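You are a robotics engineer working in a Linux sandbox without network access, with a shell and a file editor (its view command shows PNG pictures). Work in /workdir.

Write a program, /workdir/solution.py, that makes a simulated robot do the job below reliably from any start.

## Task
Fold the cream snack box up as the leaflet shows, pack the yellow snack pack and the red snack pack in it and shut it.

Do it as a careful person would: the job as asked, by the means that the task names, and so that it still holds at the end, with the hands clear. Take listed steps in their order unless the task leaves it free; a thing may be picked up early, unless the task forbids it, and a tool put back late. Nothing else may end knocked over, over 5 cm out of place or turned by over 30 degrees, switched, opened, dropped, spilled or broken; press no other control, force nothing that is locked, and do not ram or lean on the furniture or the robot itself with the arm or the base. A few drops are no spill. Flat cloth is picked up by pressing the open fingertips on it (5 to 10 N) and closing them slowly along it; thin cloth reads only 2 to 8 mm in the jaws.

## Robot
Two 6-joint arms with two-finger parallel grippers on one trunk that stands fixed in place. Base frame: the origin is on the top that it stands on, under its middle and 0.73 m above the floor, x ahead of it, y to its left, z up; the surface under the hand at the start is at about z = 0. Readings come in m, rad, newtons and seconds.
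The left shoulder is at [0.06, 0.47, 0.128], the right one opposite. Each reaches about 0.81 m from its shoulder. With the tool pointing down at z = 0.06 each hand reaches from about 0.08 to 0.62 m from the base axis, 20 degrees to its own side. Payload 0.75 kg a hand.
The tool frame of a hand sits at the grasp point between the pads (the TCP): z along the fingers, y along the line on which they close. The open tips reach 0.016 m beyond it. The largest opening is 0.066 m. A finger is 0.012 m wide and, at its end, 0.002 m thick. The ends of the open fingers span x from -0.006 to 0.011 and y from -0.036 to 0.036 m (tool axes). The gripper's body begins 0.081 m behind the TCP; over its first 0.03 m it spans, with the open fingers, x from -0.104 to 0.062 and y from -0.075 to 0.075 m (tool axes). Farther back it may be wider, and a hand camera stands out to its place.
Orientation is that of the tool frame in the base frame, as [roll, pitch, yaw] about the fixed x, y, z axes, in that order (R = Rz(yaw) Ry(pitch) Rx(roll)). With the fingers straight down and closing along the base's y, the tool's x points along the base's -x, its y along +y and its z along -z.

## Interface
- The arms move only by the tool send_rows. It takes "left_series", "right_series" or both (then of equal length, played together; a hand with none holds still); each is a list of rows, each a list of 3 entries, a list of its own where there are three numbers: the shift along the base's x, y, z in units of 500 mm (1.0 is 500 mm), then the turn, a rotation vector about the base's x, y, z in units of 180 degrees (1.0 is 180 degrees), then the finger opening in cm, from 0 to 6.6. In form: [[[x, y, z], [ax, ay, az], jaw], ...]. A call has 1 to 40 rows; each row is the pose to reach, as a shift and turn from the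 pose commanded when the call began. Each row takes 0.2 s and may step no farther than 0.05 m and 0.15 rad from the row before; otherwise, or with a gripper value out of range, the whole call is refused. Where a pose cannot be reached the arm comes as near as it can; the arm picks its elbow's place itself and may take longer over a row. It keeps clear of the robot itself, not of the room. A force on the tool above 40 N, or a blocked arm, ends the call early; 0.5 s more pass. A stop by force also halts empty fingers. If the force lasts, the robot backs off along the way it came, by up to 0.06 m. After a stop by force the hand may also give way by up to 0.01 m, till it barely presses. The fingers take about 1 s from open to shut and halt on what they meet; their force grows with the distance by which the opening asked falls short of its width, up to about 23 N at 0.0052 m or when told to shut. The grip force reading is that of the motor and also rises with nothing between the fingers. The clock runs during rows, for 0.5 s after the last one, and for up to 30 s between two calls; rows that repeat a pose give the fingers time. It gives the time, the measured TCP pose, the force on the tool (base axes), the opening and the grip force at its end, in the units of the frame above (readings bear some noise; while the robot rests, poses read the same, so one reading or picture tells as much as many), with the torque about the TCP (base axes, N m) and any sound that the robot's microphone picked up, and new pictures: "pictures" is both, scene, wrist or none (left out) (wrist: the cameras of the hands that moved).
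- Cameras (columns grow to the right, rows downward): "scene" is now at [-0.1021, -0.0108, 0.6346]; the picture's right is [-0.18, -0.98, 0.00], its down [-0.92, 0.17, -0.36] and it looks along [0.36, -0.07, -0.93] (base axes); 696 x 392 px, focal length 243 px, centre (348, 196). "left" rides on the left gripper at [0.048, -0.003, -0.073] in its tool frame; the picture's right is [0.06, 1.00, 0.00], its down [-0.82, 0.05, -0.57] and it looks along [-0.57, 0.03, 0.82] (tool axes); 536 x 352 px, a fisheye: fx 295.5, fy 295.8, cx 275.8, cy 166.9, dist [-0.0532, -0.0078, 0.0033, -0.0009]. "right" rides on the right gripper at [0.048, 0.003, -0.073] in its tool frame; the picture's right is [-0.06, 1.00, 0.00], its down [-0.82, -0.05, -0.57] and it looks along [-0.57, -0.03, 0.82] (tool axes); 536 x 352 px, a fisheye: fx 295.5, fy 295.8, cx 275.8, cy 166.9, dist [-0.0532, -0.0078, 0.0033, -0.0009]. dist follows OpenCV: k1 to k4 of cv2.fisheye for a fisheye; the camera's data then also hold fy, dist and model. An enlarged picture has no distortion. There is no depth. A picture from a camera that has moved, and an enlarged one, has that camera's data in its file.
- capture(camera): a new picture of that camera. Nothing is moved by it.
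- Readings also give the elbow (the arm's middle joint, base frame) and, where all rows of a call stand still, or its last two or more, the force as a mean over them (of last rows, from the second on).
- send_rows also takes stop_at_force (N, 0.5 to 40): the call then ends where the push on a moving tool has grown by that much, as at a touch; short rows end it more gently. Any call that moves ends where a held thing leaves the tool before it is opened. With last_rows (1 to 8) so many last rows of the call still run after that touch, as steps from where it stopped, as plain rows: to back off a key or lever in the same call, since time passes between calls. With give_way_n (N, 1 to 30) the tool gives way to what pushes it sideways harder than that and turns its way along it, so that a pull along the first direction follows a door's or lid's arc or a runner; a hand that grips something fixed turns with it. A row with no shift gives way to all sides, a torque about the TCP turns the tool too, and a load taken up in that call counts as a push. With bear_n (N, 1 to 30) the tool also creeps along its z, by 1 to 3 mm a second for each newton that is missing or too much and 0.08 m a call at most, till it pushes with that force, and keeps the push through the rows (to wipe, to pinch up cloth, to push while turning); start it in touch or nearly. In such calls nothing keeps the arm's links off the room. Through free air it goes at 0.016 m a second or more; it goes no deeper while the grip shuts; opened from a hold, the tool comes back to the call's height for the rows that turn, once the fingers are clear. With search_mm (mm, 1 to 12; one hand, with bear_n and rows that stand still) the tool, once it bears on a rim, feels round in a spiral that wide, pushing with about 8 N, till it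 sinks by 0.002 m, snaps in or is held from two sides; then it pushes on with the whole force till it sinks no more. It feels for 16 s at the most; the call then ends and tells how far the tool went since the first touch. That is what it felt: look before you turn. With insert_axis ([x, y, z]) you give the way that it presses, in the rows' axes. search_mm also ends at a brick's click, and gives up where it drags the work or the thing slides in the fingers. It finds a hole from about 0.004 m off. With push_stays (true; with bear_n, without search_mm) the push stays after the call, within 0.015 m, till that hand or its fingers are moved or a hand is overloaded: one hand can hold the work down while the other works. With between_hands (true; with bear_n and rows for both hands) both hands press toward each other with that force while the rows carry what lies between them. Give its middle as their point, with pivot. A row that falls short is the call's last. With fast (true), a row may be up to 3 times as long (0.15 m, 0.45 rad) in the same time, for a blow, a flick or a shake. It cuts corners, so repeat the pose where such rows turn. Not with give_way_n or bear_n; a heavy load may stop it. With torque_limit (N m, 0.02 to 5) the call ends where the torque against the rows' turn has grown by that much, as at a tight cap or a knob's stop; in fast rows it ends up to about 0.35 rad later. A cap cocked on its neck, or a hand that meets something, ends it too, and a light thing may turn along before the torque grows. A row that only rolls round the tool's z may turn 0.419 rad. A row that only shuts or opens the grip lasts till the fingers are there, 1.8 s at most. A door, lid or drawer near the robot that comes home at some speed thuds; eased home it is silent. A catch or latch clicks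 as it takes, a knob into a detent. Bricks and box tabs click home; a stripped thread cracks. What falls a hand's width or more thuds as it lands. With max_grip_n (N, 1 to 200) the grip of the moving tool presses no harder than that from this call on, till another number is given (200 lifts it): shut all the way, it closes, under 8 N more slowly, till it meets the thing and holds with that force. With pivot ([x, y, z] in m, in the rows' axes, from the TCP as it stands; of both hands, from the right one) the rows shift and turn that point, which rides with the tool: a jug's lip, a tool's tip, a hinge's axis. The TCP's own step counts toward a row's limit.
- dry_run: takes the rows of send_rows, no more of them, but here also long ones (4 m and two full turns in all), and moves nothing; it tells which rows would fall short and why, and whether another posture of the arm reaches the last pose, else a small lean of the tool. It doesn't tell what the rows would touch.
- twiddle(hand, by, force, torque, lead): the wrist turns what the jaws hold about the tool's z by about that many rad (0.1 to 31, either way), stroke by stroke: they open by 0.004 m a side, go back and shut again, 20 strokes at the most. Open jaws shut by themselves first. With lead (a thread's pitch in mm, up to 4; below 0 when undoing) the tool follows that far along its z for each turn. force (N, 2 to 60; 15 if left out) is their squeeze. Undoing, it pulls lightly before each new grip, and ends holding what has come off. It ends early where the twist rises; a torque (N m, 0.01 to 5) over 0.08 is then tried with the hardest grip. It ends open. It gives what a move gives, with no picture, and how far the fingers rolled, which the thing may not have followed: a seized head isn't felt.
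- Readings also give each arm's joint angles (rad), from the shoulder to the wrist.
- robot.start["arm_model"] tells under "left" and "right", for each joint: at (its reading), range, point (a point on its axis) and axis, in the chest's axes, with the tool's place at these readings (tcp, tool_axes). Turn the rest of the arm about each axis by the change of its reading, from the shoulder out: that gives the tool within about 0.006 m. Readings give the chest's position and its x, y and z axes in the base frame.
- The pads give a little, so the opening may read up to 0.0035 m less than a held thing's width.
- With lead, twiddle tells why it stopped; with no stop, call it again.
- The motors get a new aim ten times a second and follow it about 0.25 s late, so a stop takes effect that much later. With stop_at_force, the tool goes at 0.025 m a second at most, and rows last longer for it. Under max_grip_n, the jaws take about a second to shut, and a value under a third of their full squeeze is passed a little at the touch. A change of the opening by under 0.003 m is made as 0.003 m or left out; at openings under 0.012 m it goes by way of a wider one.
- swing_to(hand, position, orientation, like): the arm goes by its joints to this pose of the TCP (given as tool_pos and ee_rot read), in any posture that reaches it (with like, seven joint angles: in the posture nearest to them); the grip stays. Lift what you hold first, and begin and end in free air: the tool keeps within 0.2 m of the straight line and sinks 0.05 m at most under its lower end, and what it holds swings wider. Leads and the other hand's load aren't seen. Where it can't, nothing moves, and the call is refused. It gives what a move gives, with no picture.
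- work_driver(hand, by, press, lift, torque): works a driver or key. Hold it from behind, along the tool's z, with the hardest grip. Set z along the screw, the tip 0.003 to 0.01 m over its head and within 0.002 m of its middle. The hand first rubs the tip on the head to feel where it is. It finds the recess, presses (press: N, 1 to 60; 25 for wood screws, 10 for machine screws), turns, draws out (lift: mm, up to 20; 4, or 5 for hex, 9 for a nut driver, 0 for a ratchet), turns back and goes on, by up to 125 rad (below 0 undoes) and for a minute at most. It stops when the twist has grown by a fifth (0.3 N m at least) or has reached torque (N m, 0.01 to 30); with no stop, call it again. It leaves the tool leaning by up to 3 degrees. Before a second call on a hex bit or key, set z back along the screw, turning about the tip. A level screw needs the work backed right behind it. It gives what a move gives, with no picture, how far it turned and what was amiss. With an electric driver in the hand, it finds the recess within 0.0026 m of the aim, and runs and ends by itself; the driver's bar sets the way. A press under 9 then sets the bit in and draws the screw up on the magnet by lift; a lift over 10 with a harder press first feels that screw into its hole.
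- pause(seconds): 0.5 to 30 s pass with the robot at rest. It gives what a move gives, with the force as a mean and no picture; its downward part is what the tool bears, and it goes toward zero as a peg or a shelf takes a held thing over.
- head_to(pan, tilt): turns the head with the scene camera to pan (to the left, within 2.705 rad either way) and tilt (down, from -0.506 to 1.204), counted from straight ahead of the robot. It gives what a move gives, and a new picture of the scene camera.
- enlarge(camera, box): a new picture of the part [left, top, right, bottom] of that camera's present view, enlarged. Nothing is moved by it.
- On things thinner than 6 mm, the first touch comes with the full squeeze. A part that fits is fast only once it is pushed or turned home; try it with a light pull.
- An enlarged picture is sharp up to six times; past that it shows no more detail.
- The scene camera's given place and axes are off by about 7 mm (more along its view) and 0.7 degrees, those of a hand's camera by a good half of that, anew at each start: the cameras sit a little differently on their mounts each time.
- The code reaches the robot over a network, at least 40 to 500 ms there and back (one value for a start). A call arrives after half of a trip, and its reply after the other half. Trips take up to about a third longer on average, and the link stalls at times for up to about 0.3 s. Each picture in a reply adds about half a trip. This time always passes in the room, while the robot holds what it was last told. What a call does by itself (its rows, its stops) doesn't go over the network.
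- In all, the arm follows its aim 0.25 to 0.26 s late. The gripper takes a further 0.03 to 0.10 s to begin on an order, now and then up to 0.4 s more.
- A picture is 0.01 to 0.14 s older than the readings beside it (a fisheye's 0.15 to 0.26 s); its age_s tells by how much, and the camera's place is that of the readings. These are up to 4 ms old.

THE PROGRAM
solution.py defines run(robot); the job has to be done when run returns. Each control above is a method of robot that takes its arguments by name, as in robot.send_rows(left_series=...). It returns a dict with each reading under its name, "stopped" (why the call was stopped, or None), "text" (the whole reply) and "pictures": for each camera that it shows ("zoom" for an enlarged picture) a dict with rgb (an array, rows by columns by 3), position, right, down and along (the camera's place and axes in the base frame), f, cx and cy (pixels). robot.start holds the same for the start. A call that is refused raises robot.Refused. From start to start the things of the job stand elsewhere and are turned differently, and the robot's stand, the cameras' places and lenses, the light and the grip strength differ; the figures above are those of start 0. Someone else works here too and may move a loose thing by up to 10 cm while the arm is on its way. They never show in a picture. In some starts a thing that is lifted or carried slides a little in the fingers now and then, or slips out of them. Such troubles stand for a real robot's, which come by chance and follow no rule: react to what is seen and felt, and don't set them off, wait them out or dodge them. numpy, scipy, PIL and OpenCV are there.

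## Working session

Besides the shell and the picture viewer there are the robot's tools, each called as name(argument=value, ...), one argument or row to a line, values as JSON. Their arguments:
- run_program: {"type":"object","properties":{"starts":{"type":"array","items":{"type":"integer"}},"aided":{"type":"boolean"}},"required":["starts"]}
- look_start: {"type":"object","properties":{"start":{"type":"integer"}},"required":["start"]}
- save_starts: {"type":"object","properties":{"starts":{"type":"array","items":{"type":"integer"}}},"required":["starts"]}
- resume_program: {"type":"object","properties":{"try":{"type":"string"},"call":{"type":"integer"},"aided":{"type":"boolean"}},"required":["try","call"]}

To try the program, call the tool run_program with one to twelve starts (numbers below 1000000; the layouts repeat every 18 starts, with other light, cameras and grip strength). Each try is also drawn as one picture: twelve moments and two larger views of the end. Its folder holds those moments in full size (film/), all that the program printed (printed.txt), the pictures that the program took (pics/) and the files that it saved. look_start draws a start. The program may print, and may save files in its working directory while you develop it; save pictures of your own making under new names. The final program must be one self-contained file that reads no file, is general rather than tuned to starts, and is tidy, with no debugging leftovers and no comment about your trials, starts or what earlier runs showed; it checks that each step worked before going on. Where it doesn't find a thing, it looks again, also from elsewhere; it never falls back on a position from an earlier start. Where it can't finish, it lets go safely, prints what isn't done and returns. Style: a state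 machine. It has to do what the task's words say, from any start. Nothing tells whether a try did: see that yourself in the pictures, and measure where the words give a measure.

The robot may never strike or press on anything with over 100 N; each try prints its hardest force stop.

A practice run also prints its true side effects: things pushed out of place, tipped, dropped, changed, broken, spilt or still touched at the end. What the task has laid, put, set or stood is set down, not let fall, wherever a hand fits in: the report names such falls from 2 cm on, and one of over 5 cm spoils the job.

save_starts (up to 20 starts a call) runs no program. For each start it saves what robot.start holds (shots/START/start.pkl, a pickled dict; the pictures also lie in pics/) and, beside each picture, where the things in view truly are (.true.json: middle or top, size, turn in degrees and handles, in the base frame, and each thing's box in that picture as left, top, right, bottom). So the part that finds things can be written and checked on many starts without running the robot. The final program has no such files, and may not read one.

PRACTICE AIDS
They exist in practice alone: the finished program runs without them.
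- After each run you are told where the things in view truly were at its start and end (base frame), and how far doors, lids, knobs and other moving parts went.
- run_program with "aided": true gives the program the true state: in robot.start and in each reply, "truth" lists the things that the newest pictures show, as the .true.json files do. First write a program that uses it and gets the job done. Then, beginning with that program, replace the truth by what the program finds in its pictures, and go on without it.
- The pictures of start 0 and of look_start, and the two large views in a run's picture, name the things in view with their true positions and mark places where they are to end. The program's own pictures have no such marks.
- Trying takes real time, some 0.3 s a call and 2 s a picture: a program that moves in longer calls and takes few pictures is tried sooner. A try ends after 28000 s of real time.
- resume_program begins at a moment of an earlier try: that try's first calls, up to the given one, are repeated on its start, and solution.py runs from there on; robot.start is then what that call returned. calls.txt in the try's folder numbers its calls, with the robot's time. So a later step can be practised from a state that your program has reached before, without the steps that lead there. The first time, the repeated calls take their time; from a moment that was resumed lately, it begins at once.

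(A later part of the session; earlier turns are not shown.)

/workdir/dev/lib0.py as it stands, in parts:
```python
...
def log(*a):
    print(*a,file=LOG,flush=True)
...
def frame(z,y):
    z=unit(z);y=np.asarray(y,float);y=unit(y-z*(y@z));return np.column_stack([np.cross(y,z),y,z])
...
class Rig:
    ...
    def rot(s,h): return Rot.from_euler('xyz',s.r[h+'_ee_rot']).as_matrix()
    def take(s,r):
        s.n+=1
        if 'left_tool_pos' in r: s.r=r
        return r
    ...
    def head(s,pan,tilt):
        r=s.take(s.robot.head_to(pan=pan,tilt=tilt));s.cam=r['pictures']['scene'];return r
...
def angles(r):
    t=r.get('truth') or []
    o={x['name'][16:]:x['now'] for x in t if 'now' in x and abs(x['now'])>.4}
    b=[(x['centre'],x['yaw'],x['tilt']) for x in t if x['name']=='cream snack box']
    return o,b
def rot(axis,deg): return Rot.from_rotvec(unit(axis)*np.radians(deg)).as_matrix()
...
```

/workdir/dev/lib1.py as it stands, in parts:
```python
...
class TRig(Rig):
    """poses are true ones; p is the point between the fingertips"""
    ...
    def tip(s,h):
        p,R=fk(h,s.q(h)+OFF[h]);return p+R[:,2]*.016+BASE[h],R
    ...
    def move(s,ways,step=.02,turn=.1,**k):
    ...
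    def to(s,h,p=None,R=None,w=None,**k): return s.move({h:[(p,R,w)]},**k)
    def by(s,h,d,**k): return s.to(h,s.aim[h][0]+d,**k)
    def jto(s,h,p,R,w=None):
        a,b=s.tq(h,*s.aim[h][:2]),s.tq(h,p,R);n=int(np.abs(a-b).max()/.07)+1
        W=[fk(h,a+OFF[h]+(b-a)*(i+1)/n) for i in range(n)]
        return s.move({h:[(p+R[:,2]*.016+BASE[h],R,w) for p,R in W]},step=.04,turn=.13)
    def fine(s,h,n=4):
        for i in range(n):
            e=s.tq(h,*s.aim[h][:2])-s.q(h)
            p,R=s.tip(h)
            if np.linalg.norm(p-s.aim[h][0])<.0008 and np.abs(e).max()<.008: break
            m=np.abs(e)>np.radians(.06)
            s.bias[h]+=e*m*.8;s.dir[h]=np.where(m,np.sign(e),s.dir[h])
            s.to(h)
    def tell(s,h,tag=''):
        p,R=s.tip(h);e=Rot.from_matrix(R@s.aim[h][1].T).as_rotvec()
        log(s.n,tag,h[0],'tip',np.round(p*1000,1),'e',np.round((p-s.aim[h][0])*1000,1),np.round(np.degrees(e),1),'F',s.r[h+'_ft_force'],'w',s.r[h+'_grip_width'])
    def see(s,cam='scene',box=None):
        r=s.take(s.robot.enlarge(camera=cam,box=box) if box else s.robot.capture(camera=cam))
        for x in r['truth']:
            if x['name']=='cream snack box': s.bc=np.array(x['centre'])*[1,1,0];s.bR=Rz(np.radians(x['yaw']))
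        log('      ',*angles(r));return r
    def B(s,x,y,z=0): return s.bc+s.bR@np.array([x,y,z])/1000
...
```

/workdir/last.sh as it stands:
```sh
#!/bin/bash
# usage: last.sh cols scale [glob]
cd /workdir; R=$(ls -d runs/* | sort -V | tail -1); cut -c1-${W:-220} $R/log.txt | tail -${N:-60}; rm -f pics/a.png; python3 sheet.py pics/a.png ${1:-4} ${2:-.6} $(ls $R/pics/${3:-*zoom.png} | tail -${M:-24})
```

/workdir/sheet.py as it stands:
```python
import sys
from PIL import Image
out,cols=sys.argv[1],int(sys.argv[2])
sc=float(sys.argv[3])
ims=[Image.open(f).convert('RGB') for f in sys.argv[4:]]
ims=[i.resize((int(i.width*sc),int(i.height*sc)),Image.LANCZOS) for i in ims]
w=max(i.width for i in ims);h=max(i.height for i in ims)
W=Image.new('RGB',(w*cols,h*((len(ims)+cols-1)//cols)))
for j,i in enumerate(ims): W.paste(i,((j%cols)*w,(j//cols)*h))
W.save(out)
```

```bash
cd /workdir && ./last.sh 3 .55
```

```text
       {} [([0.135, -0.14, 0.002], -180.0, 0)]
4  l tip [112.7 -84.5  11.3] e [-2.3  5.5  0.3] [ 0.3  0.5 -1.3] F [0.7, -0.5, 1.5] w 0.0
11 hold l tip [113.3 -90.9   8.5] e [-1.7 -0.9 18.5] [-1.6  0.8 -0.7] F [-0.2, 1.7, 14.2] w 0.0
15 over r tip [ 252.9 -170.1    7.8] e [-0.2 -0.1 -0.6] [-0.   0.2  0.1] F [-0.8, -2.2, 0.5] w 0.066
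19 down r tip [ 253.9 -168.8    4.4] e [0.8 1.2 3.9] [ 0.  -0.1  0.3] F [-1.4, -1.2, 8.5] w 0.0655
20 push r tip [ 253.5 -168.9    3.8] e [9.4 1.1 3.3] [ 0.8 -0.9 -0.3] F [5.2, 2.2, 4.3] w 0.066
       {} [([0.135, -0.143, 0.002], -180.0, 0)]
22 up r tip [ 234.9 -170.    32.6] e [ 0.8  0.  -2.5] [-0.6  0.3  0.4] F [0.9, 0.7, -1.6] w 0.066
       {'left side': 0.8} [([0.134, -0.143, 0.002], 179.0, 0)]
       {'left side': 0.8} [([0.134, -0.143, 0.002], 179.0, 0)]
31 over r tip [ 251.5 -175.9    7.6] e [-0.1 -0.3 -0.9] [-0.2  0.2  0.1] F [0.5, 1.3, -1.2] w 0.066
35 down r tip [ 252.  -176.     4.1] e [ 0.5 -0.4  3.6] [-0.1 -0.3  0.2] F [-1.4, -2.5, 8.3] w 0.0654
36 push r tip [ 245.5 -175.5    4.1] e [6.9 0.1 3.6] [ 0.6 -0.7 -0.4] F [4.4, 0.9, 1.9] w 0.066
       {'left side': 0.8} [([0.134, -0.143, 0.002], 179.0, 0)]
38 up r tip [ 231.1 -175.6   32.2] e [ 1.6 -1.  -0.2] [-0.2 -0.   0.3] F [2.0, 1.2, -1.0] w 0.066
       {} [([0.131, -0.145, 0.002], 178.0, 0)]
       {} [([0.131, -0.145, 0.002], 178.0, 0)]
44 over r tip [ 248.4 -180.3    8.4] e [ 0.4 -0.1 -0. ] [ 0.1 -0.1 -0. ] F [-0.7, 0.3, 1.0] w 0.066
47 down r tip [ 248.8 -180.6    4.6] e [ 0.8 -0.4  2.2] [ 0.1  0.2 -0.6] F [-0.5, -0.8, 6.3] w 0.0659
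48 push r tip [ 241.2 -180.8    4. ] e [10.2 -0.6  1.5] [ 0.5 -0.5 -1. ] F [7.1, 1.4, 1.1] w 0.066
       {} [([0.131, -0.145, 0.002], 178.0, 0)]
50 up r tip [ 223.6 -180.1   28.3] e [ 0.8 -1.8 -1.6] [-0.5  0.2  0. ] F [1.4, 0.2, -0.8] w 0.066
       {} [([0.127, -0.145, 0.002], 177.0, 0)]
       {} [([0.127, -0.145, 0.002], 177.0, 0)]
       {} [([0.127, -0.145, 0.002], 177.0, 0)]
```

View /workdir/pics/a.png

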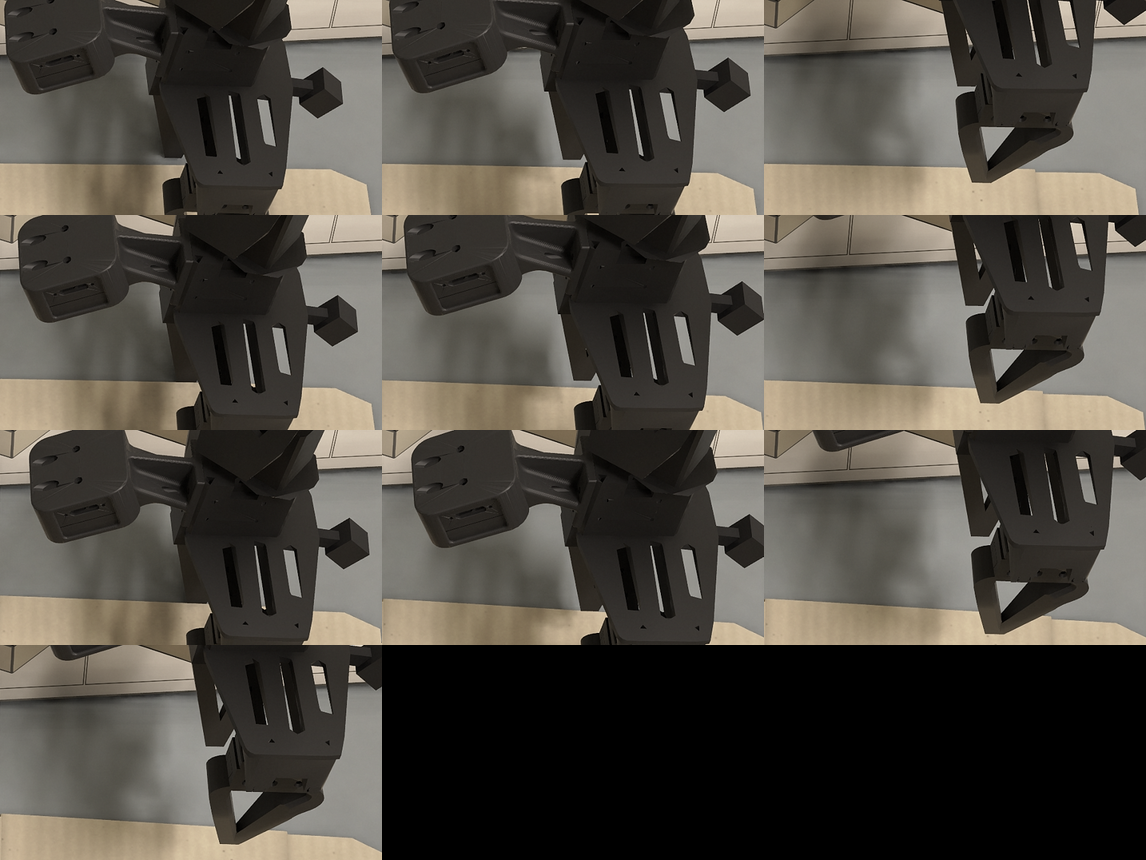

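```bash
cd /workdir && cat > dev/e7.py <<'EOF'
def run(robot):
    g=TRig(robot)
    g.head(0,1.2);g.see()
    g.jto('left',np.array([.275,.0,.12]),frame([0,-1,-1.1],[1,0,0]));g.by('left',[0,-.04,-.09])
    box=[226,140,346,220]
    for grip,tilt,st in ((5,4,8),(9,4,8),(14,4,8),(9,5,4)):
        n=g.bR@[-1,0,0];ax=np.cross(n,Z)
        R=rot(ax,-tilt)@frame(-Z,-n)
        w=.060
        p=g.B(-(145+3-29.3),30,2)
        g.jto('right',p+[0,0,.05],R,w);g.to('right',p+[0,0,.005]);g.fine('right');g.tell('right','over')
        g.by('right',[0,0,-.012],step=.004);g.tell('right','down')
        g.move({'right':[(None,None,.055)]},max_grip_n=grip);g.tell('right','shut');g.see('left',box)
        p0,R0,_=g.aim['right'];t=g.tip('right')[0]
        piv=t-n*g.r['right_grip_width']/2;piv[2]=.003
        for aa in ((1,st,2*st),(3*st,4*st,5*st)):
            r=g.move({'right':[(piv+rot(ax,a)@(t-piv)+p0-t,rot(ax,a)@R0,.048) for a in aa]},turn=.145)
            g.tell('right',aa[-1]);log(g.r['right_gripper_force']);rr=g.see('left',box)
            if r['stopped'] or angles(rr)[0].get('left side',0)<3: break
        g.by('right',[0,0,.012]);g.to('right',w=.066);g.by('right',[0,0,.06]);r=g.see('left',box)
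        if angles(r)[0].get('left side',0)>3: break
EOF
cat dev/lib0.py dev/lib1.py dev/e7.py > solution.py
```

```text
(no output)
```

run_program(
  starts=[6],
  aided=true,
)

```text
start 6: the program ran to its end; ended at 58 s after 59 calls; force stops 0; side effects: none; picture: runs/015_start6/film.png
truly, at the start (base frame, m): cream snack box middle [0.135, -0.14, 0.002], turned -180.0 degrees; yellow snack pack middle [0.164, 0.227, 0.02], turned -94.0 degrees; cream snack box inside top [0.135, -0.142, 0.003], turned -180.0 degrees; red snack pack middle [0.16, 0.133, 0.02], turned -90.0 degrees; box leaflet middle [0.461, -0.215, 0.133], turned -86.0 degrees; cream snack box left side middle [0.255, -0.139, 0.002], turned to 0.0 degrees (shut 90.0, open 0.0); cream snack box left back ear middle [0.255, -0.251, 0.002], turned to 0.0 degrees (shut 90.0, open 0.0); cream snack box left front ear middle [0.254, -0.027, 0.002], turned to -0.0 degrees (shut 90.0, open 0.0); small board middle [0.162, 0.18, 0.005], turned -92.0 degrees; cream snack box back wall middle [0.135, -0.252, 0.002], turned to -0.0 degrees (shut 90.0, open 0.0); cream snack box front wall middle [0.135, -0.028, 0.002], turned to -0.0 degrees (shut 90.0, open 0.0); cream snack box inner wall middle [0.134, 0.03, 0.002], turned to -0.0 degrees (shut 90.0, open 0.0); cream snack box left lid wing middle [0.245, -0.362, 0.002], turned to 0.0 degrees (shut 90.0, open 0.0); cream snack box wall top middle [0.135, 0.001, 0.002], turned to -0.0 degrees (shut 90.0, open 0.0); cream snack box lid middle [0.136, -0.359, 0.002], turned to 0.0 degrees (shut 90.0, open 0.0); cream snack box right side middle [0.015, -0.14, 0.002], turned to 0.0 degrees (shut 90.0, open 0.0)
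truly, at the end (base frame, m): cream snack box middle [0.122, -0.136, 0.002], turned -179.0 degrees; yellow snack pack middle [0.164, 0.227, 0.02], turned -94.0 degrees; cream snack box inside top [0.122, -0.138, 0.003], turned -179.0 degrees; red snack pack middle [0.16, 0.133, 0.02], turned -90.0 degrees; cream snack box left front ear middle [0.239, -0.021, 0.002], turned to 0.0 degrees (shut 90.0, open 0.0); cream snack box left side middle [0.242, -0.133, 0.002], turned to 0.0 degrees (shut 90.0, open 0.0); cream snack box left back ear middle [0.244, -0.245, 0.002], turned to 0.1 degrees (shut 90.0, open 0.0); cream snack box front wall middle [0.119, -0.024, 0.002], turned to 0.0 degrees (shut 90.0, open 0.0); cream snack box wall top middle [0.119, 0.005, 0.002], turned to -0.0 degrees (shut 90.0, open 0.0); cream snack box back wall middle [0.125, -0.248, 0.002], turned to 0.0 degrees (shut 90.0, open 0.0); cream snack box inner wall middle [0.118, 0.033, 0.002], turned to -0.0 degrees (shut 90.0, open 0.0); cream snack box left lid wing middle [0.237, -0.356, 0.002], turned to 0.0 degrees (shut 90.0, open 0.0); box leaflet middle [0.461, -0.215, 0.133], turned -86.0 degrees; small board middle [0.162, 0.18, 0.005], turned -92.0 degrees; cream snack box lid middle [0.128, -0.355, 0.002], turned to -0.0 degrees (shut 90.0, open 0.0); cream snack box right side middle [0.002, -0.139, 0.002], turned to -0.0 degrees (shut 90.0, open 0.0)
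truly, parts that move: cream snack box left side turns from 90 (shut) to 0 (open) degrees: 0 at the start, 0 to 0 on the way, 0 at the end; cream snack box left back ear turns from 90 (shut) to 0 (open) degrees: 0 at the start, 0 to 0.1 on the way, 0.1 at the end; cream snack box left front ear turns from 90 (shut) to 0 (open) degrees: -0 at the start, -0 to -0 on the way, 0 at the end; cream snack box back wall turns from 90 (shut) to 0 (open) degrees: -0 at the start, -0 to -0 on the way, 0 at the end; cream snack box front wall turns from 90 (shut) to 0 (open) degrees: -0 at the start, -0 to -0 on the way, 0 at the end; cream snack box inner wall turns from 90 (shut) to 0 (open) degrees: -0 at the start, -0 to -0 on the way, -0 at the end; cream snack box left lid wing turns from 90 (shut) to 0 (open) degrees: 0 at the start, 0 to 0 on the way, 0 at the end; cream snack box wall top turns from 90 (shut) to 0 (open) degrees: -0 at the start, -0 to -0 on the way, -0 at the end
```

```bash
cd /workdir && ./last.sh 4 .55
```

```text
       {} [([0.135, -0.14, 0.002], -180.0, 0)]
8 over r tip [ 253.2 -169.9    6.6] e [-0.5  0.1 -0.4] [-0.1  0.1  0.1] F [1.1, 1.3, 0.1] w 0.06
9 down r tip [ 254.  -168.8    1.4] e [0.3 1.2 6.4] [ 0.1 -0.4  0. ] F [-1.7, -4.9, 16.9] w 0.0592
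10 shut r tip [ 255.5 -168.5    1.4] e [1.8 1.5 6.4] [ 0.3 -0.7 -0.1] F [0.1, -3.2, 14.7] w 0.0558
       {} [([0.135, -0.14, 0.002], -180.0, 0)]
12 16 r tip [ 253.6 -166.     7.4] e [0.5 4.  4.6] [1.3 0.1 0.4] F [1.9, 1.5, 4.5] w 0.0496
0.0
       {} [([0.133, -0.139, 0.002], -180.0, 0)]
       {} [([0.132, -0.139, 0.002], -179.0, 0)]
23 over r tip [ 250.6 -168.3    6.3] e [-0.6 -1.4 -0.7] [-0.4  0.2  0. ] F [0.4, -1.7, -1.4] w 0.06
24 down r tip [ 252.4 -166.     1.4] e [1.2 0.9 6.4] [ 0.2 -0.2 -0.3] F [-2.4, -2.8, 15.1] w 0.0591
25 shut r tip [ 254.6 -166.3    1. ] e [3.4 0.6 6. ] [ 0.5 -0.6 -0.4] F [-1.0, -2.2, 13.2] w 0.0545
       {} [([0.132, -0.139, 0.002], -179.0, 0)]
27 16 r tip [ 251.  -163.4    7.7] e [0.3 3.5 5.1] [1.1 0.3 0.3] F [2.4, 1.5, 4.2] w 0.0483
0.1
       {} [([0.129, -0.137, 0.002], -179.0, 0)]
       {} [([0.129, -0.137, 0.002], -179.0, 0)]
35 over r tip [ 247.7 -165.     6.4] e [-0.5 -0.1 -0.6] [0.1 0.2 0. ] F [0.1, 0.7, 1.1] w 0.0602
36 down r tip [ 248.3 -164.8    1.6] e [0.1 0.1 6.6] [ 0.3 -0.  -0.1] F [-5.0, -5.6, 20.7] w 0.0589
37 shut r tip [ 250.7 -164.9    1.3] e [2.4 0.1 6.3] [ 0.5 -0.3 -0.2] F [-1.9, -4.2, 18.2] w 0.0541
       {} [([0.129, -0.137, 0.002], -179.0, 0)]
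39 16 r tip [ 250.3 -162.3    7.5] e [2.7 2.6 5. ] [1.4 0.2 0.6] F [2.0, -0.5, 8.8] w 0.0475
0.1
       {} [([0.128, -0.136, 0.002], -179.0, 0)]
       {} [([0.125, -0.137, 0.002], -179.0, 0)]
50 over r tip [ 244.9 -164.2    7. ] e [0.7 0.7 0. ] [-0.1  0.1 -0.2] F [-0.6, -0.4, -0.5] w 0.06
51 down r tip [ 246.4 -162.7    1.9] e [2.2 2.2 6.9] [ 0.6 -0.3 -0.4] F [-1.6, -2.5, 10.5] w 0.0594
52 shut r tip [ 248.4 -162.6    1.9] e [4.2 2.4 6.9] [ 0.8 -0.5 -0.5] F [0.3, -0.8, 9.4] w 0.0552
       {} [([0.125, -0.137, 0.002], -179.0, 0)]
54 8 r tip [ 247.5 -161.     3.6] e [3.4 3.9 4.8] [ 1.1 -0.3  0.1] F [2.2, 1.7, 3.2] w 0.0474
0.2
       {} [([0.122, -0.136, 0.002], -179.0, 0)]
       {} [([0.122, -0.136, 0.002], -179.0, 0)]
```

View /workdir/pics/a.png

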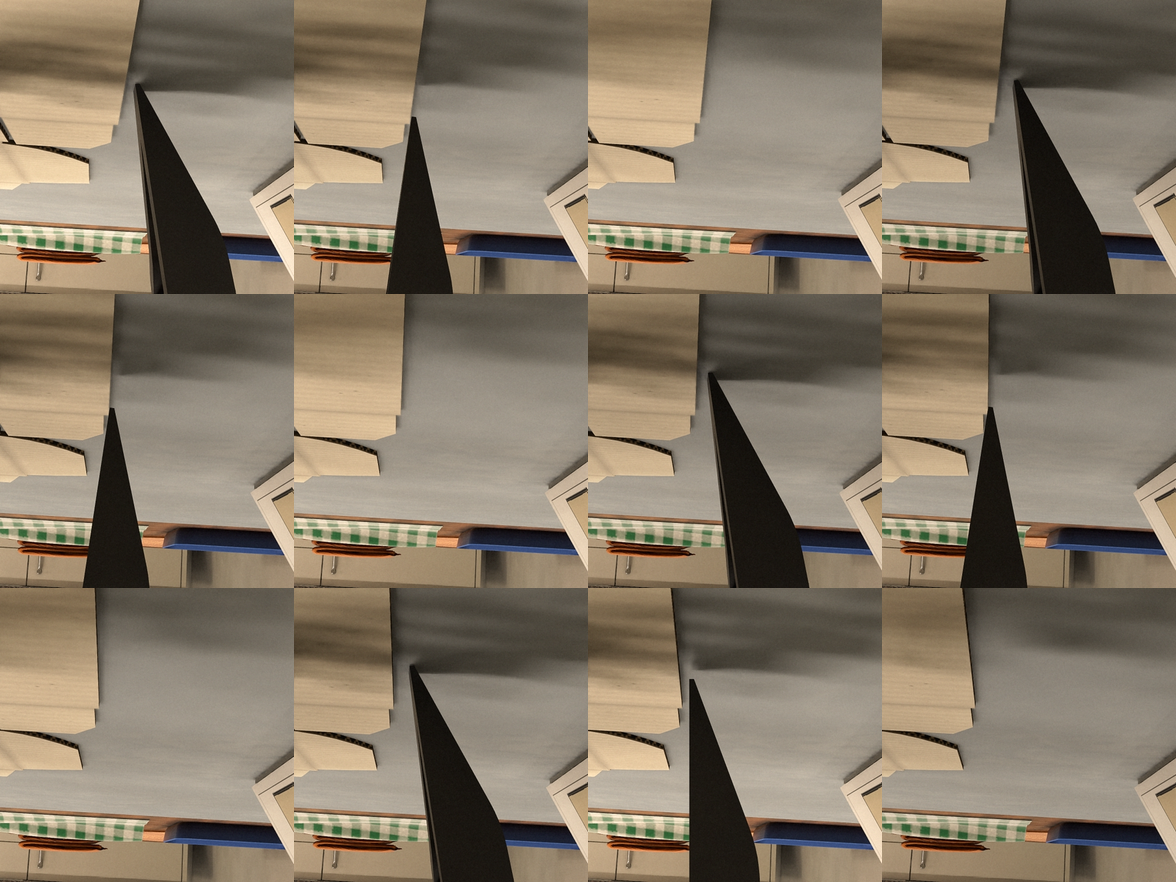

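```bash
cd /workdir && python3 - <<'EOF'
s=open('dev/e7.py').read()
s=s.replace("((5,4,8),(9,4,8),(14,4,8),(9,5,4))","((5,3.4,8),(9,3.4,8),(14,3.4,8),(9,4,4))")
s=s.replace("p=g.B(-(145+3-29.3),30,2)","p=g.B(-(145+1-29.3),30,2)")
s=s.replace("g.move({'right':[(None,None,.055)]},max_grip_n=grip);g.tell('right','shut');","g.move({'right':[(None,None,0)]},max_grip_n=grip);g.tell('right','shut');log(g.r['right_gripper_force'],g.r['right_wrist_torque']);")
s=s.replace("R0,.048)","R0,0)")
open('dev/e7.py','w').write(s)
EOF
cat dev/lib0.py dev/lib1.py dev/e7.py > solution.py
```

```text
(no output)
```

run_program(
  starts=[6],
  aided=true,
)

```text
start 6: the program ran to its end; ended at 83 s after 64 calls; force stops 0; side effects: none; picture: runs/016_start6/film.png
truly, at the start (base frame, m): cream snack box middle [0.135, -0.14, 0.002], turned -180.0 degrees; yellow snack pack middle [0.164, 0.227, 0.02], turned -94.0 degrees; cream snack box inside top [0.135, -0.142, 0.003], turned -180.0 degrees; red snack pack middle [0.16, 0.133, 0.02], turned -90.0 degrees; box leaflet middle [0.461, -0.215, 0.133], turned -86.0 degrees; cream snack box left side middle [0.255, -0.139, 0.002], turned to 0.0 degrees (shut 90.0, open 0.0); cream snack box left back ear middle [0.255, -0.251, 0.002], turned to 0.0 degrees (shut 90.0, open 0.0); cream snack box left front ear middle [0.254, -0.027, 0.002], turned to -0.0 degrees (shut 90.0, open 0.0); small board middle [0.162, 0.18, 0.005], turned -92.0 degrees; cream snack box back wall middle [0.135, -0.252, 0.002], turned to -0.0 degrees (shut 90.0, open 0.0); cream snack box front wall middle [0.135, -0.028, 0.002], turned to -0.0 degrees (shut 90.0, open 0.0); cream snack box inner wall middle [0.134, 0.03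, 0.002], turned to -0.0 degrees (shut 90.0, open 0.0); cream snack box left lid wing middle [0.245, -0.362, 0.002], turned to 0.0 degrees (shut 90.0, open 0.0); cream snack box wall top middle [0.135, 0.001, 0.002], turned to -0.0 degrees (shut 90.0, open 0.0); cream snack box lid middle [0.136, -0.359, 0.002], turned to 0.0 degrees (shut 90.0, open 0.0); cream snack box right side middle [0.015, -0.14, 0.002], turned to 0.0 degrees (shut 90.0, open 0.0)
truly, at the end (base frame, m): cream snack box middle [0.137, -0.132, 0.002], turned -179.0 degrees; yellow snack pack middle [0.164, 0.227, 0.02], turned -94.0 degrees; cream snack box inside top [0.137, -0.134, 0.003], turned -179.0 degrees; red snack pack middle [0.16, 0.133, 0.02], turned -90.0 degrees; cream snack box left front ear middle [0.254, -0.018, 0.003], turned to 0.1 degrees (shut 90.0, open 0.0); cream snack box left side middle [0.256, -0.13, 0.003], turned to 2.6 degrees (shut 90.0, open 0.0); cream snack box left back ear middle [0.258, -0.242, 0.003], turned to 0.1 degrees (shut 90.0, open 0.0); cream snack box front wall middle [0.135, -0.02, 0.002], turned to 0.0 degrees (shut 90.0, open 0.0); cream snack box wall top middle [0.134, 0.009, 0.002], turned to 0.0 degrees (shut 90.0, open 0.0); cream snack box inner wall middle [0.134, 0.037, 0.002], turned to 0.0 degrees (shut 90.0, open 0.0); cream snack box back wall middle [0.139, -0.245, 0.002], turned to 0.0 degrees (shut 90.0, open 0.0); cream snack box left lid wing middle [0.25, -0.353, 0.002], turned to 0.0 degrees (shut 90.0, open 0.0); box leaflet middle [0.461, -0.215, 0.133], turned -86.0 degrees; cream snack box lid middle [0.141, -0.352, 0.002], turned to -0.0 degrees (shut 90.0, open 0.0); small board middle [0.162, 0.18, 0.005],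 turned -92.0 degrees; cream snack box right side middle [0.017, -0.135, 0.002], turned to 0.1 degrees (shut 90.0, open 0.0)
truly, parts that move: cream snack box left side turns from 90 (shut) to 0 (open) degrees: 0 at the start, 0 to 18.3 on the way, 2.6 at the end; cream snack box left back ear turns from 90 (shut) to 0 (open) degrees: 0 at the start, 0 to 0.1 on the way, 0.1 at the end; cream snack box left front ear turns from 90 (shut) to 0 (open) degrees: -0 at the start, -0 to 0.1 on the way, 0.1 at the end; cream snack box back wall turns from 90 (shut) to 0 (open) degrees: -0 at the start, -0 to 0.1 on the way, 0 at the end; cream snack box front wall turns from 90 (shut) to 0 (open) degrees: -0 at the start, -0 to 0.2 on the way, 0 at the end; cream snack box inner wall turns from 90 (shut) to 0 (open) degrees: -0 at the start, -0 to -0 on the way, 0 at the end; cream snack box left lid wing turns from 90 (shut) to 0 (open) degrees: 0 at the start, 0 to 0 on the way, 0 at the end; cream snack box wall top turns from 90 (shut) to 0 (open) degrees: -0 at the start, -0 to -0 on the way, 0 at the end
```

```bash
cd /workdir && ./last.sh 4 .55
```

```text
       {} [([0.135, -0.14, 0.002], -180.0, 0)]
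10 over r tip [ 250.2 -170.7    6.8] e [-1.5 -0.7 -0.2] [-0.3  0.3 -0.1] F [-0.7, -0.7, -0.9] w 0.06
11 down r tip [ 251.9 -169.2    1.2] e [0.2 0.8 6.2] [ 0.4 -0.2  0. ] F [-1.7, -2.4, 14.6] w 0.0594
12 shut r tip [ 254.1 -169.2    1. ] e [2.4 0.8 6. ] [ 0.6 -0.6 -0.1] F [1.3, -2.6, 11.0] w 0.0542
5.2 [-0.05, -0.04, -0.07]
       {} [([0.137, -0.14, 0.002], -180.0, 0)]
14 16 r tip [ 249.4 -167.1    7.3] e [-1.8  2.9  4.7] [1.2 0.  0.7] F [0.4, 1.5, 3.2] w 0.0428
0.0
       {} [([0.138, -0.138, 0.002], -180.0, 0)]
       {} [([0.14, -0.137, 0.002], -180.0, 0)]
25 over r tip [ 258.  -166.6    6.9] e [ 1.3  0.4 -0.1] [ 0.1 -0.1  0.2] F [1.7, 2.4, -0.8] w 0.0617
26 down r tip [ 258.5 -166.5    1.2] e [1.8 0.5 6.2] [ 0.7 -0.6 -0.4] F [-1.0, -1.3, 14.3] w 0.061
27 shut r tip [ 259.4 -166.4    1. ] e [2.7 0.6 6. ] [ 0.8 -0.7 -0.5] F [-0.4, -0.5, 10.3] w 0.0538
8.5 [-0.1, 0.22, 0.03]
       {} [([0.142, -0.137, 0.002], -180.0, 0)]
29 16 r tip [ 255.3 -163.     7.3] e [-1.   4.   4.8] [ 1.4 -0.   0.6] F [0.6, 1.3, 0.1] w 0.0341
0.1
       {} [([0.14, -0.136, 0.002], -180.0, 0)]
       {} [([0.14, -0.136, 0.002], -180.0, 0)]
40 over r tip [ 256.9 -165.8    6.8] e [ 0.2  0.2 -0.2] [ 0.   0.1 -0.1] F [-0.9, -0.3, -0.4] w 0.0615
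41 down r tip [ 259.3 -163.4    1.3] e [2.6 2.6 6.3] [ 0.6 -0.4 -0.5] F [-1.3, -3.1, 10.2] w 0.0609
42 shut r tip [ 264.7 -163.3    1.4] e [8.  2.7 6.4] [ 1.1 -0.8 -0.9] F [1.8, -0.6, 10.4] w 0.0446
11.7 [-0.01, 0.28, -0.04]
       {'left side': 0.8} [([0.143, -0.135, 0.002], -180.0, 0)]
44 16 r tip [ 256.9 -159.6    5.5] e [0.6 6.4 4.3] [1.3 0.3 0.3] F [-0.7, 0.7, 2.9] w 0.0282
0.1
       {} [([0.137, -0.133, 0.002], -179.0, 0)]
       {} [([0.139, -0.133, 0.002], -179.0, 0)]
53 over r tip [ 256.  -160.9    6.5] e [-0.2  0.  -0.5] [-0.1 -0.   0.4] F [1.5, 0.9, 0.7] w 0.06
54 down r tip [ 257.  -161.4    1.4] e [ 0.8 -0.4  6.4] [ 0.3 -0.6  0.5] F [-4.1, -5.9, 20.4] w 0.0587
55 shut r tip [ 261.4 -161.3    0.9] e [ 5.2 -0.4  5.9] [ 0.7 -0.9  0.2] F [1.1, -1.8, 14.6] w 0.0485
8.0 [-0.07, 0.04, 0.01]
       {} [([0.141, -0.133, 0.002], -179.0, 0)]
57 8 r tip [ 261.5 -161.6    4. ] e [ 5.3 -0.6  5.6] [ 1.  -0.3  0.2] F [2.9, -1.9, 11.3] w 0.0484
7.4
       {'left side': 7.3} [([0.141, -0.133, 0.002], -179.0, 0)]
59 20 r tip [ 259.  -159.9    9.4] e [3.6 1.1 6. ] [1.  0.1 0.4] F [2.4, -0.5, 8.5] w 0.0483
7.4
       {'left side': 18.3} [([0.14, -0.132, 0.002], -179.0, 0)]
!! stopped in row 1 (right hand): the held thing left the tool; the commanded pose is now the measured one []
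       {'left side': 2.6} [([0.137, -0.132, 0.002], -179.0, 0)]
```

```bash
cd /workdir
cat > dev/e8.py <<'EOF'
def A(r,k): return angles(r)[0].get(k,0)
def run(robot):
    g=TRig(robot)
    g.head(0,1.2);g.see()
    g.jto('left',np.array([.255,.06,.12]),frame([0,-1,-.9],[1,0,0]));g.by('left',[0,-.02,-.07])
    box=[176,104,376,236];h='right'
    for grip,tilt,st in ((9,3.5,4),(9,4,4),(9,3,4)):
        n=g.bR@[-1,0,0];ax=np.cross(n,Z)
        R=rot(ax,-tilt)@frame(-Z,-n)
        w=.056
        p=g.B(-(145+1.5-27.3),20,2)
        g.jto(h,p+[0,0,.05],R,w);g.to(h,p+[0,0,.005]);g.fine(h);g.tell(h,'over')
        g.by(h,[0,0,-.009],step=.004);g.tell(h,'down')
        g.move({h:[(None,None,0)]},max_grip_n=grip);g.tell(h,'shut')
        g.by(h,[0,0,-.003]);g.tell(h,'down');g.see('left',box)
        p0,R0,_=g.aim[h];t=g.tip(h)[0]
        piv=t-n*g.r['right_grip_width']/2;piv[2]=.002
        for aa in ((1,4,8,12,16,20),(24,28,32,36,40,44,48)):
            r=g.move({h:[(piv+rot(ax,a)@(t-piv)+p0-t,rot(ax,a)@R0,0) for a in aa]},turn=.145)
            g.tell(h,aa[-1]);rr=g.see('left',box)
            if r['stopped'] or A(rr,'left side')<3: break
        p,R=g.tip(h)
        g.to(h,p-R[:,1]*.004,w=.058);g.by(h,-R[:,2]*.03);r=g.see('left',box)
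        if A(r,'left side')>8: break
    g.take(robot.pause(seconds=10));r=g.see('left',box)
    H=g.B(-94,20,1.5);n=g.bR@[-1,0,0];ax=np.cross(n,Z);R0=frame(-Z,-n)
    def P(a,d): return H+rot(ax,a)@n*d
    g.to(h,H+n*.03+[0,0,.06],rot(ax,-15)@R0,.066)
    g.to(h,H+n*.028+[0,0,.012]);g.tell(h,'astride');g.see('left',box)
    g.move({h:[(P(75,.012),None,.008)]},step=.004);g.tell(h,'close');g.see('left',box)
    g.to(h,w=0,max_grip_n=10);g.tell(h,'pinch');g.see('left',box)
    a0=75
    for a1 in (90,105,120,135):
        g.move({h:[(P(a,.012),rot(ax,a-90)@R0,0) for a in np.arange(a0+5,a1+1,5)]});g.tell(h,a1);g.see('left',box)
        g.move({h:[(P(a,.012),rot(ax,a-90)@R0,0) for a in (a1-5,a1-10,a1-15)]})
        g.to(h,w=.04);r=g.see('left',box)
        a0=a1-15;g.to(h,w=0)
    g.to(h,w=.04);g.by(h,-g.aim[h][1][:,2]*.06);g.see('left',box)
    for i in range(2): g.take(robot.pause(seconds=30));r=g.see('left',box)
EOF
cat dev/lib0.py dev/lib1.py dev/e8.py > solution.py
```

```text
(no output)
```

run_program(
  starts=[6],
  aided=true,
)

```text
start 6: the program ran to its end; ended at 172 s after 84 calls; force stops 0; side effects: none; picture: runs/017_start6/film.png
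truly, at the start (base frame, m): cream snack box middle [0.135, -0.14, 0.002], turned -180.0 degrees; yellow snack pack middle [0.164, 0.227, 0.02], turned -94.0 degrees; cream snack box inside top [0.135, -0.142, 0.003], turned -180.0 degrees; red snack pack middle [0.16, 0.133, 0.02], turned -90.0 degrees; box leaflet middle [0.461, -0.215, 0.133], turned -86.0 degrees; cream snack box left side middle [0.255, -0.139, 0.002], turned to 0.0 degrees (shut 90.0, open 0.0); cream snack box left back ear middle [0.255, -0.251, 0.002], turned to 0.0 degrees (shut 90.0, open 0.0); cream snack box left front ear middle [0.254, -0.027, 0.002], turned to -0.0 degrees (shut 90.0, open 0.0); small board middle [0.162, 0.18, 0.005], turned -92.0 degrees; cream snack box back wall middle [0.135, -0.252, 0.002], turned to -0.0 degrees (shut 90.0, open 0.0); cream snack box front wall middle [0.135, -0.028, 0.002], turned to -0.0 degrees (shut 90.0, open 0.0); cream snack box inner wall middle [0.134, 0.03, 0.002], turned to -0.0 degrees (shut 90.0, open 0.0); cream snack box left lid wing middle [0.245, -0.362, 0.002], turned to 0.0 degrees (shut 90.0, open 0.0); cream snack box wall top middle [0.135, 0.001, 0.002], turned to -0.0 degrees (shut 90.0, open 0.0); cream snack box lid middle [0.136, -0.359, 0.002], turned to 0.0 degrees (shut 90.0, open 0.0); cream snack box right side middle [0.015, -0.14, 0.002], turned to 0.0 degrees (shut 90.0, open 0.0)
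truly, at the end (base frame, m): cream snack box middle [0.113, -0.128, 0.002], turned -177.0 degrees; yellow snack pack middle [0.164, 0.227, 0.02], turned -94.0 degrees; cream snack box inside top [0.113, -0.129, 0.003], turned -177.0 degrees; red snack pack middle [0.16, 0.133, 0.02], turned -90.0 degrees; cream snack box left front ear middle [0.228, -0.01, 0.002], turned to 0.1 degrees (shut 90.0, open 0.0); cream snack box left side middle [0.233, -0.122, 0.002], turned to 0.1 degrees (shut 90.0, open 0.0); cream snack box back wall middle [0.118, -0.24, 0.002], turned to -0.0 degrees (shut 90.0, open 0.0); cream snack box left back ear middle [0.238, -0.234, 0.002], turned to 0.3 degrees (shut 90.0, open 0.0); cream snack box front wall middle [0.108, -0.016, 0.002], turned to 0.0 degrees (shut 90.0, open 0.0); cream snack box inner wall middle [0.106, 0.042, 0.002], turned to 0.0 degrees (shut 90.0, open 0.0); small board middle [0.162, 0.18, 0.005], turned -92.0 degrees; cream snack box wall top middle [0.107, 0.013, 0.002], turned to 0.0 degrees (shut 90.0, open 0.0); cream snack box right side middle [-0.006, -0.133, 0.002], turned to 0.0 degrees (shut 90.0, open 0.0); cream snack box right back ear middle [-0.001, -0.245, 0.002], turned to 0.0 degrees (shut 90.0, open 0.0); cream snack box right front ear middle [-0.011, -0.021, 0.002], turned to 0.1 degrees (shut 90.0, open 0.0); cream snack box lid middle [0.123, -0.347, 0.002], turned to 0.0 degrees (shut 90.0, open 0.0)
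truly, parts that move: cream snack box left side turns from 90 (shut) to 0 (open) degrees: 0 at the start, 0 to 0.6 on the way, 0.1 at the end; cream snack box left back ear turns from 90 (shut) to 0 (open) degrees: 0 at the start, 0 to 0.3 on the way, 0.3 at the end; cream snack box left front ear turns from 90 (shut) to 0 (open) degrees: -0 at the start, -0 to 0.1 on the way, 0.1 at the end; cream snack box back wall turns from 90 (shut) to 0 (open) degrees: -0 at the start, -0 to 0.1 on the way, -0 at the end; cream snack box front wall turns from 90 (shut) to 0 (open) degrees: -0 at the start, -0 to 0.2 on the way, 0 at the end; cream snack box inner wall turns from 90 (shut) to 0 (open) degrees: -0 at the start, -0 to -0 on the way, 0 at the end; cream snack box left lid wing turns from 90 (shut) to 0 (open) degrees: 0 at the start, 0 to 0 on the way, 0 at the end; cream snack box wall top turns from 90 (shut) to 0 (open) degrees: -0 at the start, -0 to -0 on the way, 0 at the end
```

```bash
cd /workdir && ./last.sh 5 .5
```

```text
       {} [([0.135, -0.14, 0.002], -180.0, 0)]
10 over r tip [ 253.2 -160.9    6. ] e [-1.  -0.9 -1. ] [-0.4  0.1 -0.1] F [-0.6, 0.1, -0.2] w 0.056
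11 down r tip [ 254.7 -159.8    1. ] e [0.5 0.2 3. ] [ 0.3 -0.3 -0.2] F [-0.5, -0.5, 6.8] w 0.0558
12 shut r tip [ 257.5 -160.5    1.2] e [ 3.3 -0.5  3.2] [ 0.3 -0.5 -0.1] F [1.8, -0.3, 5.8] w 0.0426
13 down r tip [ 257.6 -160.5    1.2] e [ 3.4 -0.5  6.2] [ 0.5 -0.7 -0.1] F [0.9, -2.1, 14.7] w 0.0425
       {'left side': 0.5} [([0.135, -0.14, 0.002], -180.0, 0)]
15 20 r tip [ 251.8 -155.8    6.4] e [-1.4  4.2  4.1] [1.4 0.  0.8] F [0.3, 1.8, 0.6] w 0.015
       {} [([0.136, -0.137, 0.002], -180.0, 0)]
       {} [([0.134, -0.137, 0.002], -180.0, 0)]
22 over r tip [ 253.6 -157.5    6.9] e [ 0.4 -0.5 -0.1] [ 0.  -0.1  0. ] F [0.3, 0.3, 0.8] w 0.0576
23 down r tip [ 253.9 -157.6    1.5] e [ 0.7 -0.6  3.5] [-0.1 -0.1  0. ] F [-1.6, -2.6, 10.3] w 0.0571
24 shut r tip [ 258.5 -157.5    0.9] e [ 5.3 -0.5  2.9] [ 0.6 -0.6 -0.1] F [2.7, 1.0, 8.0] w 0.0416
25 down r tip [ 258.5 -157.5    0.9] e [ 5.3 -0.5  5.9] [ 0.6 -0.6 -0.1] F [1.8, -2.0, 13.9] w 0.0417
       {} [([0.135, -0.137, 0.002], -180.0, 0)]
27 20 r tip [ 250.  -153.2    6.6] e [-2.3  3.8  4.4] [1.1 0.1 1.3] F [0.8, 1.4, 0.1] w 0.0203
       {} [([0.134, -0.135, 0.002], -179.0, 0)]
       {} [([0.124, -0.135, 0.002], -179.0, 0)]
35 over r tip [ 243.4 -153.1    6.4] e [-0.1 -0.2 -0.6] [-0.1  0.1  0.1] F [-1.3, -1.8, 0.4] w 0.0553
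36 down r tip [ 244.8 -151.     1. ] e [1.2 1.9 3. ] [ 0.6 -0.4 -0. ] F [-1.3, -0.8, 5.0] w 0.0553
37 shut r tip [ 246.6 -151.3    1.1] e [3.1 1.6 3.1] [ 0.6 -0.2 -0.4] F [0.7, -1.1, 6.8] w 0.0441
38 down r tip [ 246.6 -151.3    1. ] e [3.1 1.6 6. ] [ 0.6 -0.2 -0.4] F [0.4, -1.0, 12.8] w 0.0441
       {'left side': 0.6} [([0.124, -0.135, 0.002], -179.0, 0)]
40 20 r tip [ 241.  -145.9    6.2] e [-1.5  7.   3.6] [1.6 0.3 1. ] F [0.6, 1.2, -0.2] w 0.0201
       {} [([0.126, -0.129, 0.002], -178.0, 0)]
       {} [([0.115, -0.128, 0.002], -178.0, 0)]
       {} [([0.115, -0.128, 0.002], -178.0, 0)]
48 astride r tip [ 240.  -142.4   13.6] e [2.4 1.4 0.1] [-0.3 -0.4 -0.5] F [-0.2, 0.1, 1.5] w 0.066
       {} [([0.115, -0.128, 0.002], -178.0, 0)]
50 close r tip [ 214.4 -143.3    9.7] e [ 1.6  1.3 -3.4] [-0.3 -0.1 -0.3] F [1.7, 2.0, -0.9] w 0.0308
       {} [([0.114, -0.128, 0.002], -177.0, 0)]
52 pinch r tip [ 211.9 -143.5   10.3] e [-0.9  1.1 -2.8] [-0.5  0.1 -0.3] F [1.6, 0.9, -1.2] w 0.0
       {} [([0.114, -0.128, 0.002], -177.0, 0)]
54 90 r tip [ 209.9 -140.8   12.2] e [ 0.2  3.9 -1.3] [0.2 0.3 0.1] F [1.1, 3.1, -1.0] w 0.0
       {} [([0.114, -0.128, 0.002], -177.0, 0)]
       {} [([0.114, -0.128, 0.002], -177.0, 0)]
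60 105 r tip [ 203.8 -139.1   13.6] e [-2.7  5.7  0.5] [1.  0.6 0.8] F [0.6, 2.0, -1.5] w 0.0003
       {} [([0.114, -0.128, 0.002], -177.0, 0)]
       {} [([0.114, -0.128, 0.002], -177.0, 0)]
66 120 r tip [ 198.8 -138.1   14.6] e [-4.9  6.8  2.7] [1.6 1.  1.5] F [0.2, 0.6, -0.3] w 0.0
       {} [([0.114, -0.128, 0.002], -177.0, 0)]
       {} [([0.114, -0.128, 0.002], -177.0, 0)]
72 135 r tip [ 194.4 -136.8   11.9] e [-6.8  8.2  2. ] [1.7 1.6 2.1] F [0.3, 0.8, 0.2] w 0.0
       {} [([0.114, -0.128, 0.002], -177.0, 0)]
       {} [([0.113, -0.128, 0.002], -177.0, 0)]
       {} [([0.113, -0.128, 0.002], -177.0, 0)]
       {} [([0.113, -0.128, 0.002], -177.0, 0)]
       {} [([0.113, -0.128, 0.002], -177.0, 0)]
```

```bash
cd /workdir && cat > dev/e9.py <<'EOF'
def run(robot):
    g=TRig(robot);h='right'
    g.head(0,1.2);g.see()
    n=g.bR@[-1,0,0];ax=np.cross(n,Z)
    R=rot(ax,10)@frame(-Z,-n);off=-R[:,1]*.0315
    first=1
    for x in (80,88,90,92,93,94,95,96,97,98,100,103,120,143,145,147,149,160):
        p=g.B(-x,20,0)+off
        if first: g.jto(h,p+[0,0,.05],R,.063);first=0
        g.to(h,p+[0,0,.006]);g.fine(h,3)
        o=[]
        for d in (-.008,-.005):
            g.by(h,[0,0,d],step=.004);t,Q=g.tip(h);t=t+Q[:,1]*g.r['right_grip_width']/2
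            o+=[round((t-g.bc)@n*1000,1),round(t[2]*1000,2),g.r['right_ft_force'][2],'|']
        log(x,*o)
        g.by(h,[0,0,.013],step=.005)
        if x in (94,103,160): g.see()
EOF
cat dev/lib0.py dev/lib1.py dev/e9.py > solution.py
```

```text
(no output)
```

run_program(
  starts=[6],
  aided=true,
)

```text
start 6: the program ran to its end; ended at 102 s after 113 calls; force stops 0; side effects: none; picture: runs/018_start6/film.png
truly, at the start (base frame, m): cream snack box middle [0.135, -0.14, 0.002], turned -180.0 degrees; yellow snack pack middle [0.164, 0.227, 0.02], turned -94.0 degrees; cream snack box inside top [0.135, -0.142, 0.003], turned -180.0 degrees; red snack pack middle [0.16, 0.133, 0.02], turned -90.0 degrees; box leaflet middle [0.461, -0.215, 0.133], turned -86.0 degrees; cream snack box left side middle [0.255, -0.139, 0.002], turned to 0.0 degrees (shut 90.0, open 0.0); cream snack box left back ear middle [0.255, -0.251, 0.002], turned to 0.0 degrees (shut 90.0, open 0.0); cream snack box left front ear middle [0.254, -0.027, 0.002], turned to -0.0 degrees (shut 90.0, open 0.0); small board middle [0.162, 0.18, 0.005], turned -92.0 degrees; cream snack box back wall middle [0.135, -0.252, 0.002], turned to -0.0 degrees (shut 90.0, open 0.0); cream snack box front wall middle [0.135, -0.028, 0.002], turned to -0.0 degrees (shut 90.0, open 0.0); cream snack box inner wall middle [0.134, 0.03, 0.002], turned to -0.0 degrees (shut 90.0, open 0.0); cream snack box left lid wing middle [0.245, -0.362, 0.002], turned to 0.0 degrees (shut 90.0, open 0.0); cream snack box wall top middle [0.135, 0.001, 0.002], turned to -0.0 degrees (shut 90.0, open 0.0); cream snack box lid middle [0.136, -0.359, 0.002], turned to 0.0 degrees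 (shut 90.0, open 0.0); cream snack box right side middle [0.015, -0.14, 0.002], turned to 0.0 degrees (shut 90.0, open 0.0)
truly, at the end (base frame, m): cream snack box middle [0.133, -0.143, 0.002], turned 180.0 degrees; yellow snack pack middle [0.164, 0.227, 0.02], turned -94.0 degrees; cream snack box inside top [0.133, -0.145, 0.003], turned 180.0 degrees; red snack pack middle [0.16, 0.133, 0.02], turned -90.0 degrees; cream snack box left side middle [0.252, -0.143, 0.002], turned to -0.1 degrees (shut 90.0, open 0.0); cream snack box left back ear middle [0.252, -0.255, 0.002], turned to 0.8 degrees (shut 90.0, open 0.0); cream snack box left front ear middle [0.252, -0.031, 0.002], turned to 0.1 degrees (shut 90.0, open 0.0); box leaflet middle [0.461, -0.215, 0.133], turned -86.0 degrees; cream snack box back wall middle [0.132, -0.255, 0.002], turned to -0.0 degrees (shut 90.0, open 0.0); cream snack box left lid wing middle [0.241, -0.366, 0.002], turned to 0.0 degrees (shut 90.0, open 0.0); cream snack box front wall middle [0.133, -0.031, 0.002], turned to 0.0 degrees (shut 90.0, open 0.0); cream snack box wall top middle [0.133, -0.002, 0.002], turned to -0.0 degrees (shut 90.0, open 0.0); cream snack box inner wall middle [0.133, 0.026, 0.002], turned to -0.0 degrees (shut 90.0, open 0.0); cream snack box lid middle [0.132, -0.362, 0.002], turned to 0.0 degrees (shut 90.0, open 0.0); small board middle [0.162, 0.18, 0.005], turned -92.0 degrees; cream snack box right side middle [0.013, -0.143, 0.002], turned to -0.0 degrees (shut 90.0, open 0.0)
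truly, parts that move: cream snack box left side turns from 90 (shut) to 0 (open) degrees: 0 at the start, -0.2 to 0.1 on the way, -0.1 at the end; cream snack box left back ear turns from 90 (shut) to 0 (open) degrees: 0 at the start, 0 to 0.8 on the way, 0.8 at the end; cream snack box left front ear turns from 90 (shut) to 0 (open) degrees: -0 at the start, -0 to 0.1 on the way, 0.1 at the end; cream snack box back wall turns from 90 (shut) to 0 (open) degrees: -0 at the start, -0 to 0.1 on the way, -0 at the end; cream snack box front wall turns from 90 (shut) to 0 (open) degrees: -0 at the start, -0 to -0 on the way, 0 at the end; cream snack box inner wall turns from 90 (shut) to 0 (open) degrees: -0 at the start, -0 to -0 on the way, -0 at the end; cream snack box left lid wing turns from 90 (shut) to 0 (open) degrees: 0 at the start, 0 to 0 on the way, 0 at the end; cream snack box wall top turns from 90 (shut) to 0 (open) degrees: -0 at the start, -0 to -0 on the way, -0 at the end
```

```bash
cd /workdir && cat runs/018*/log.txt
```

```text
       {} [([0.135, -0.14, 0.002], -180.0, 0)]
80 79.8 2.26 9.2 | 79.9 2.27 18.8 |
88 87.6 2.48 8.2 | 87.9 2.36 21.7 |
90 89.8 2.45 7.2 | 89.9 2.43 18.4 |
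92 92.0 2.5 9.0 | 92.6 2.22 22.5 |
93 94.6 2.53 3.2 | 94.8 2.37 14.1 |
94 95.5 2.42 3.1 | 95.7 2.15 14.9 |
       {} [([0.134, -0.14, 0.002], -180.0, 0)]
95 97.5 2.56 4.3 | 97.8 2.41 16.8 |
96 97.8 2.71 1.7 | 97.8 2.36 16.3 |
97 98.9 2.54 2.1 | 99.0 2.31 14.5 |
98 99.7 2.49 4.9 | 99.8 2.29 18.5 |
100 100.9 2.7 8.0 | 101.2 2.54 21.1 |
103 104.1 2.45 7.6 | 104.2 2.24 21.5 |
       {} [([0.133, -0.142, 0.002], -180.0, 0)]
120 120.0 2.33 8.0 | 120.0 2.32 20.2 |
143 142.1 2.43 6.3 | 142.2 2.32 19.2 |
145 144.8 2.37 13.7 | 145.3 2.43 20.1 |
147 148.9 0.19 0.8 | 148.9 -0.23 12.6 |
149 150.4 1.32 0.1 | 151.3 -0.06 10.2 |
160 159.9 -0.36 8.4 | 160.0 -0.32 18.8 |
       {'left back ear': 0.8} [([0.133, -0.143, 0.002], 180.0, 0)]
```

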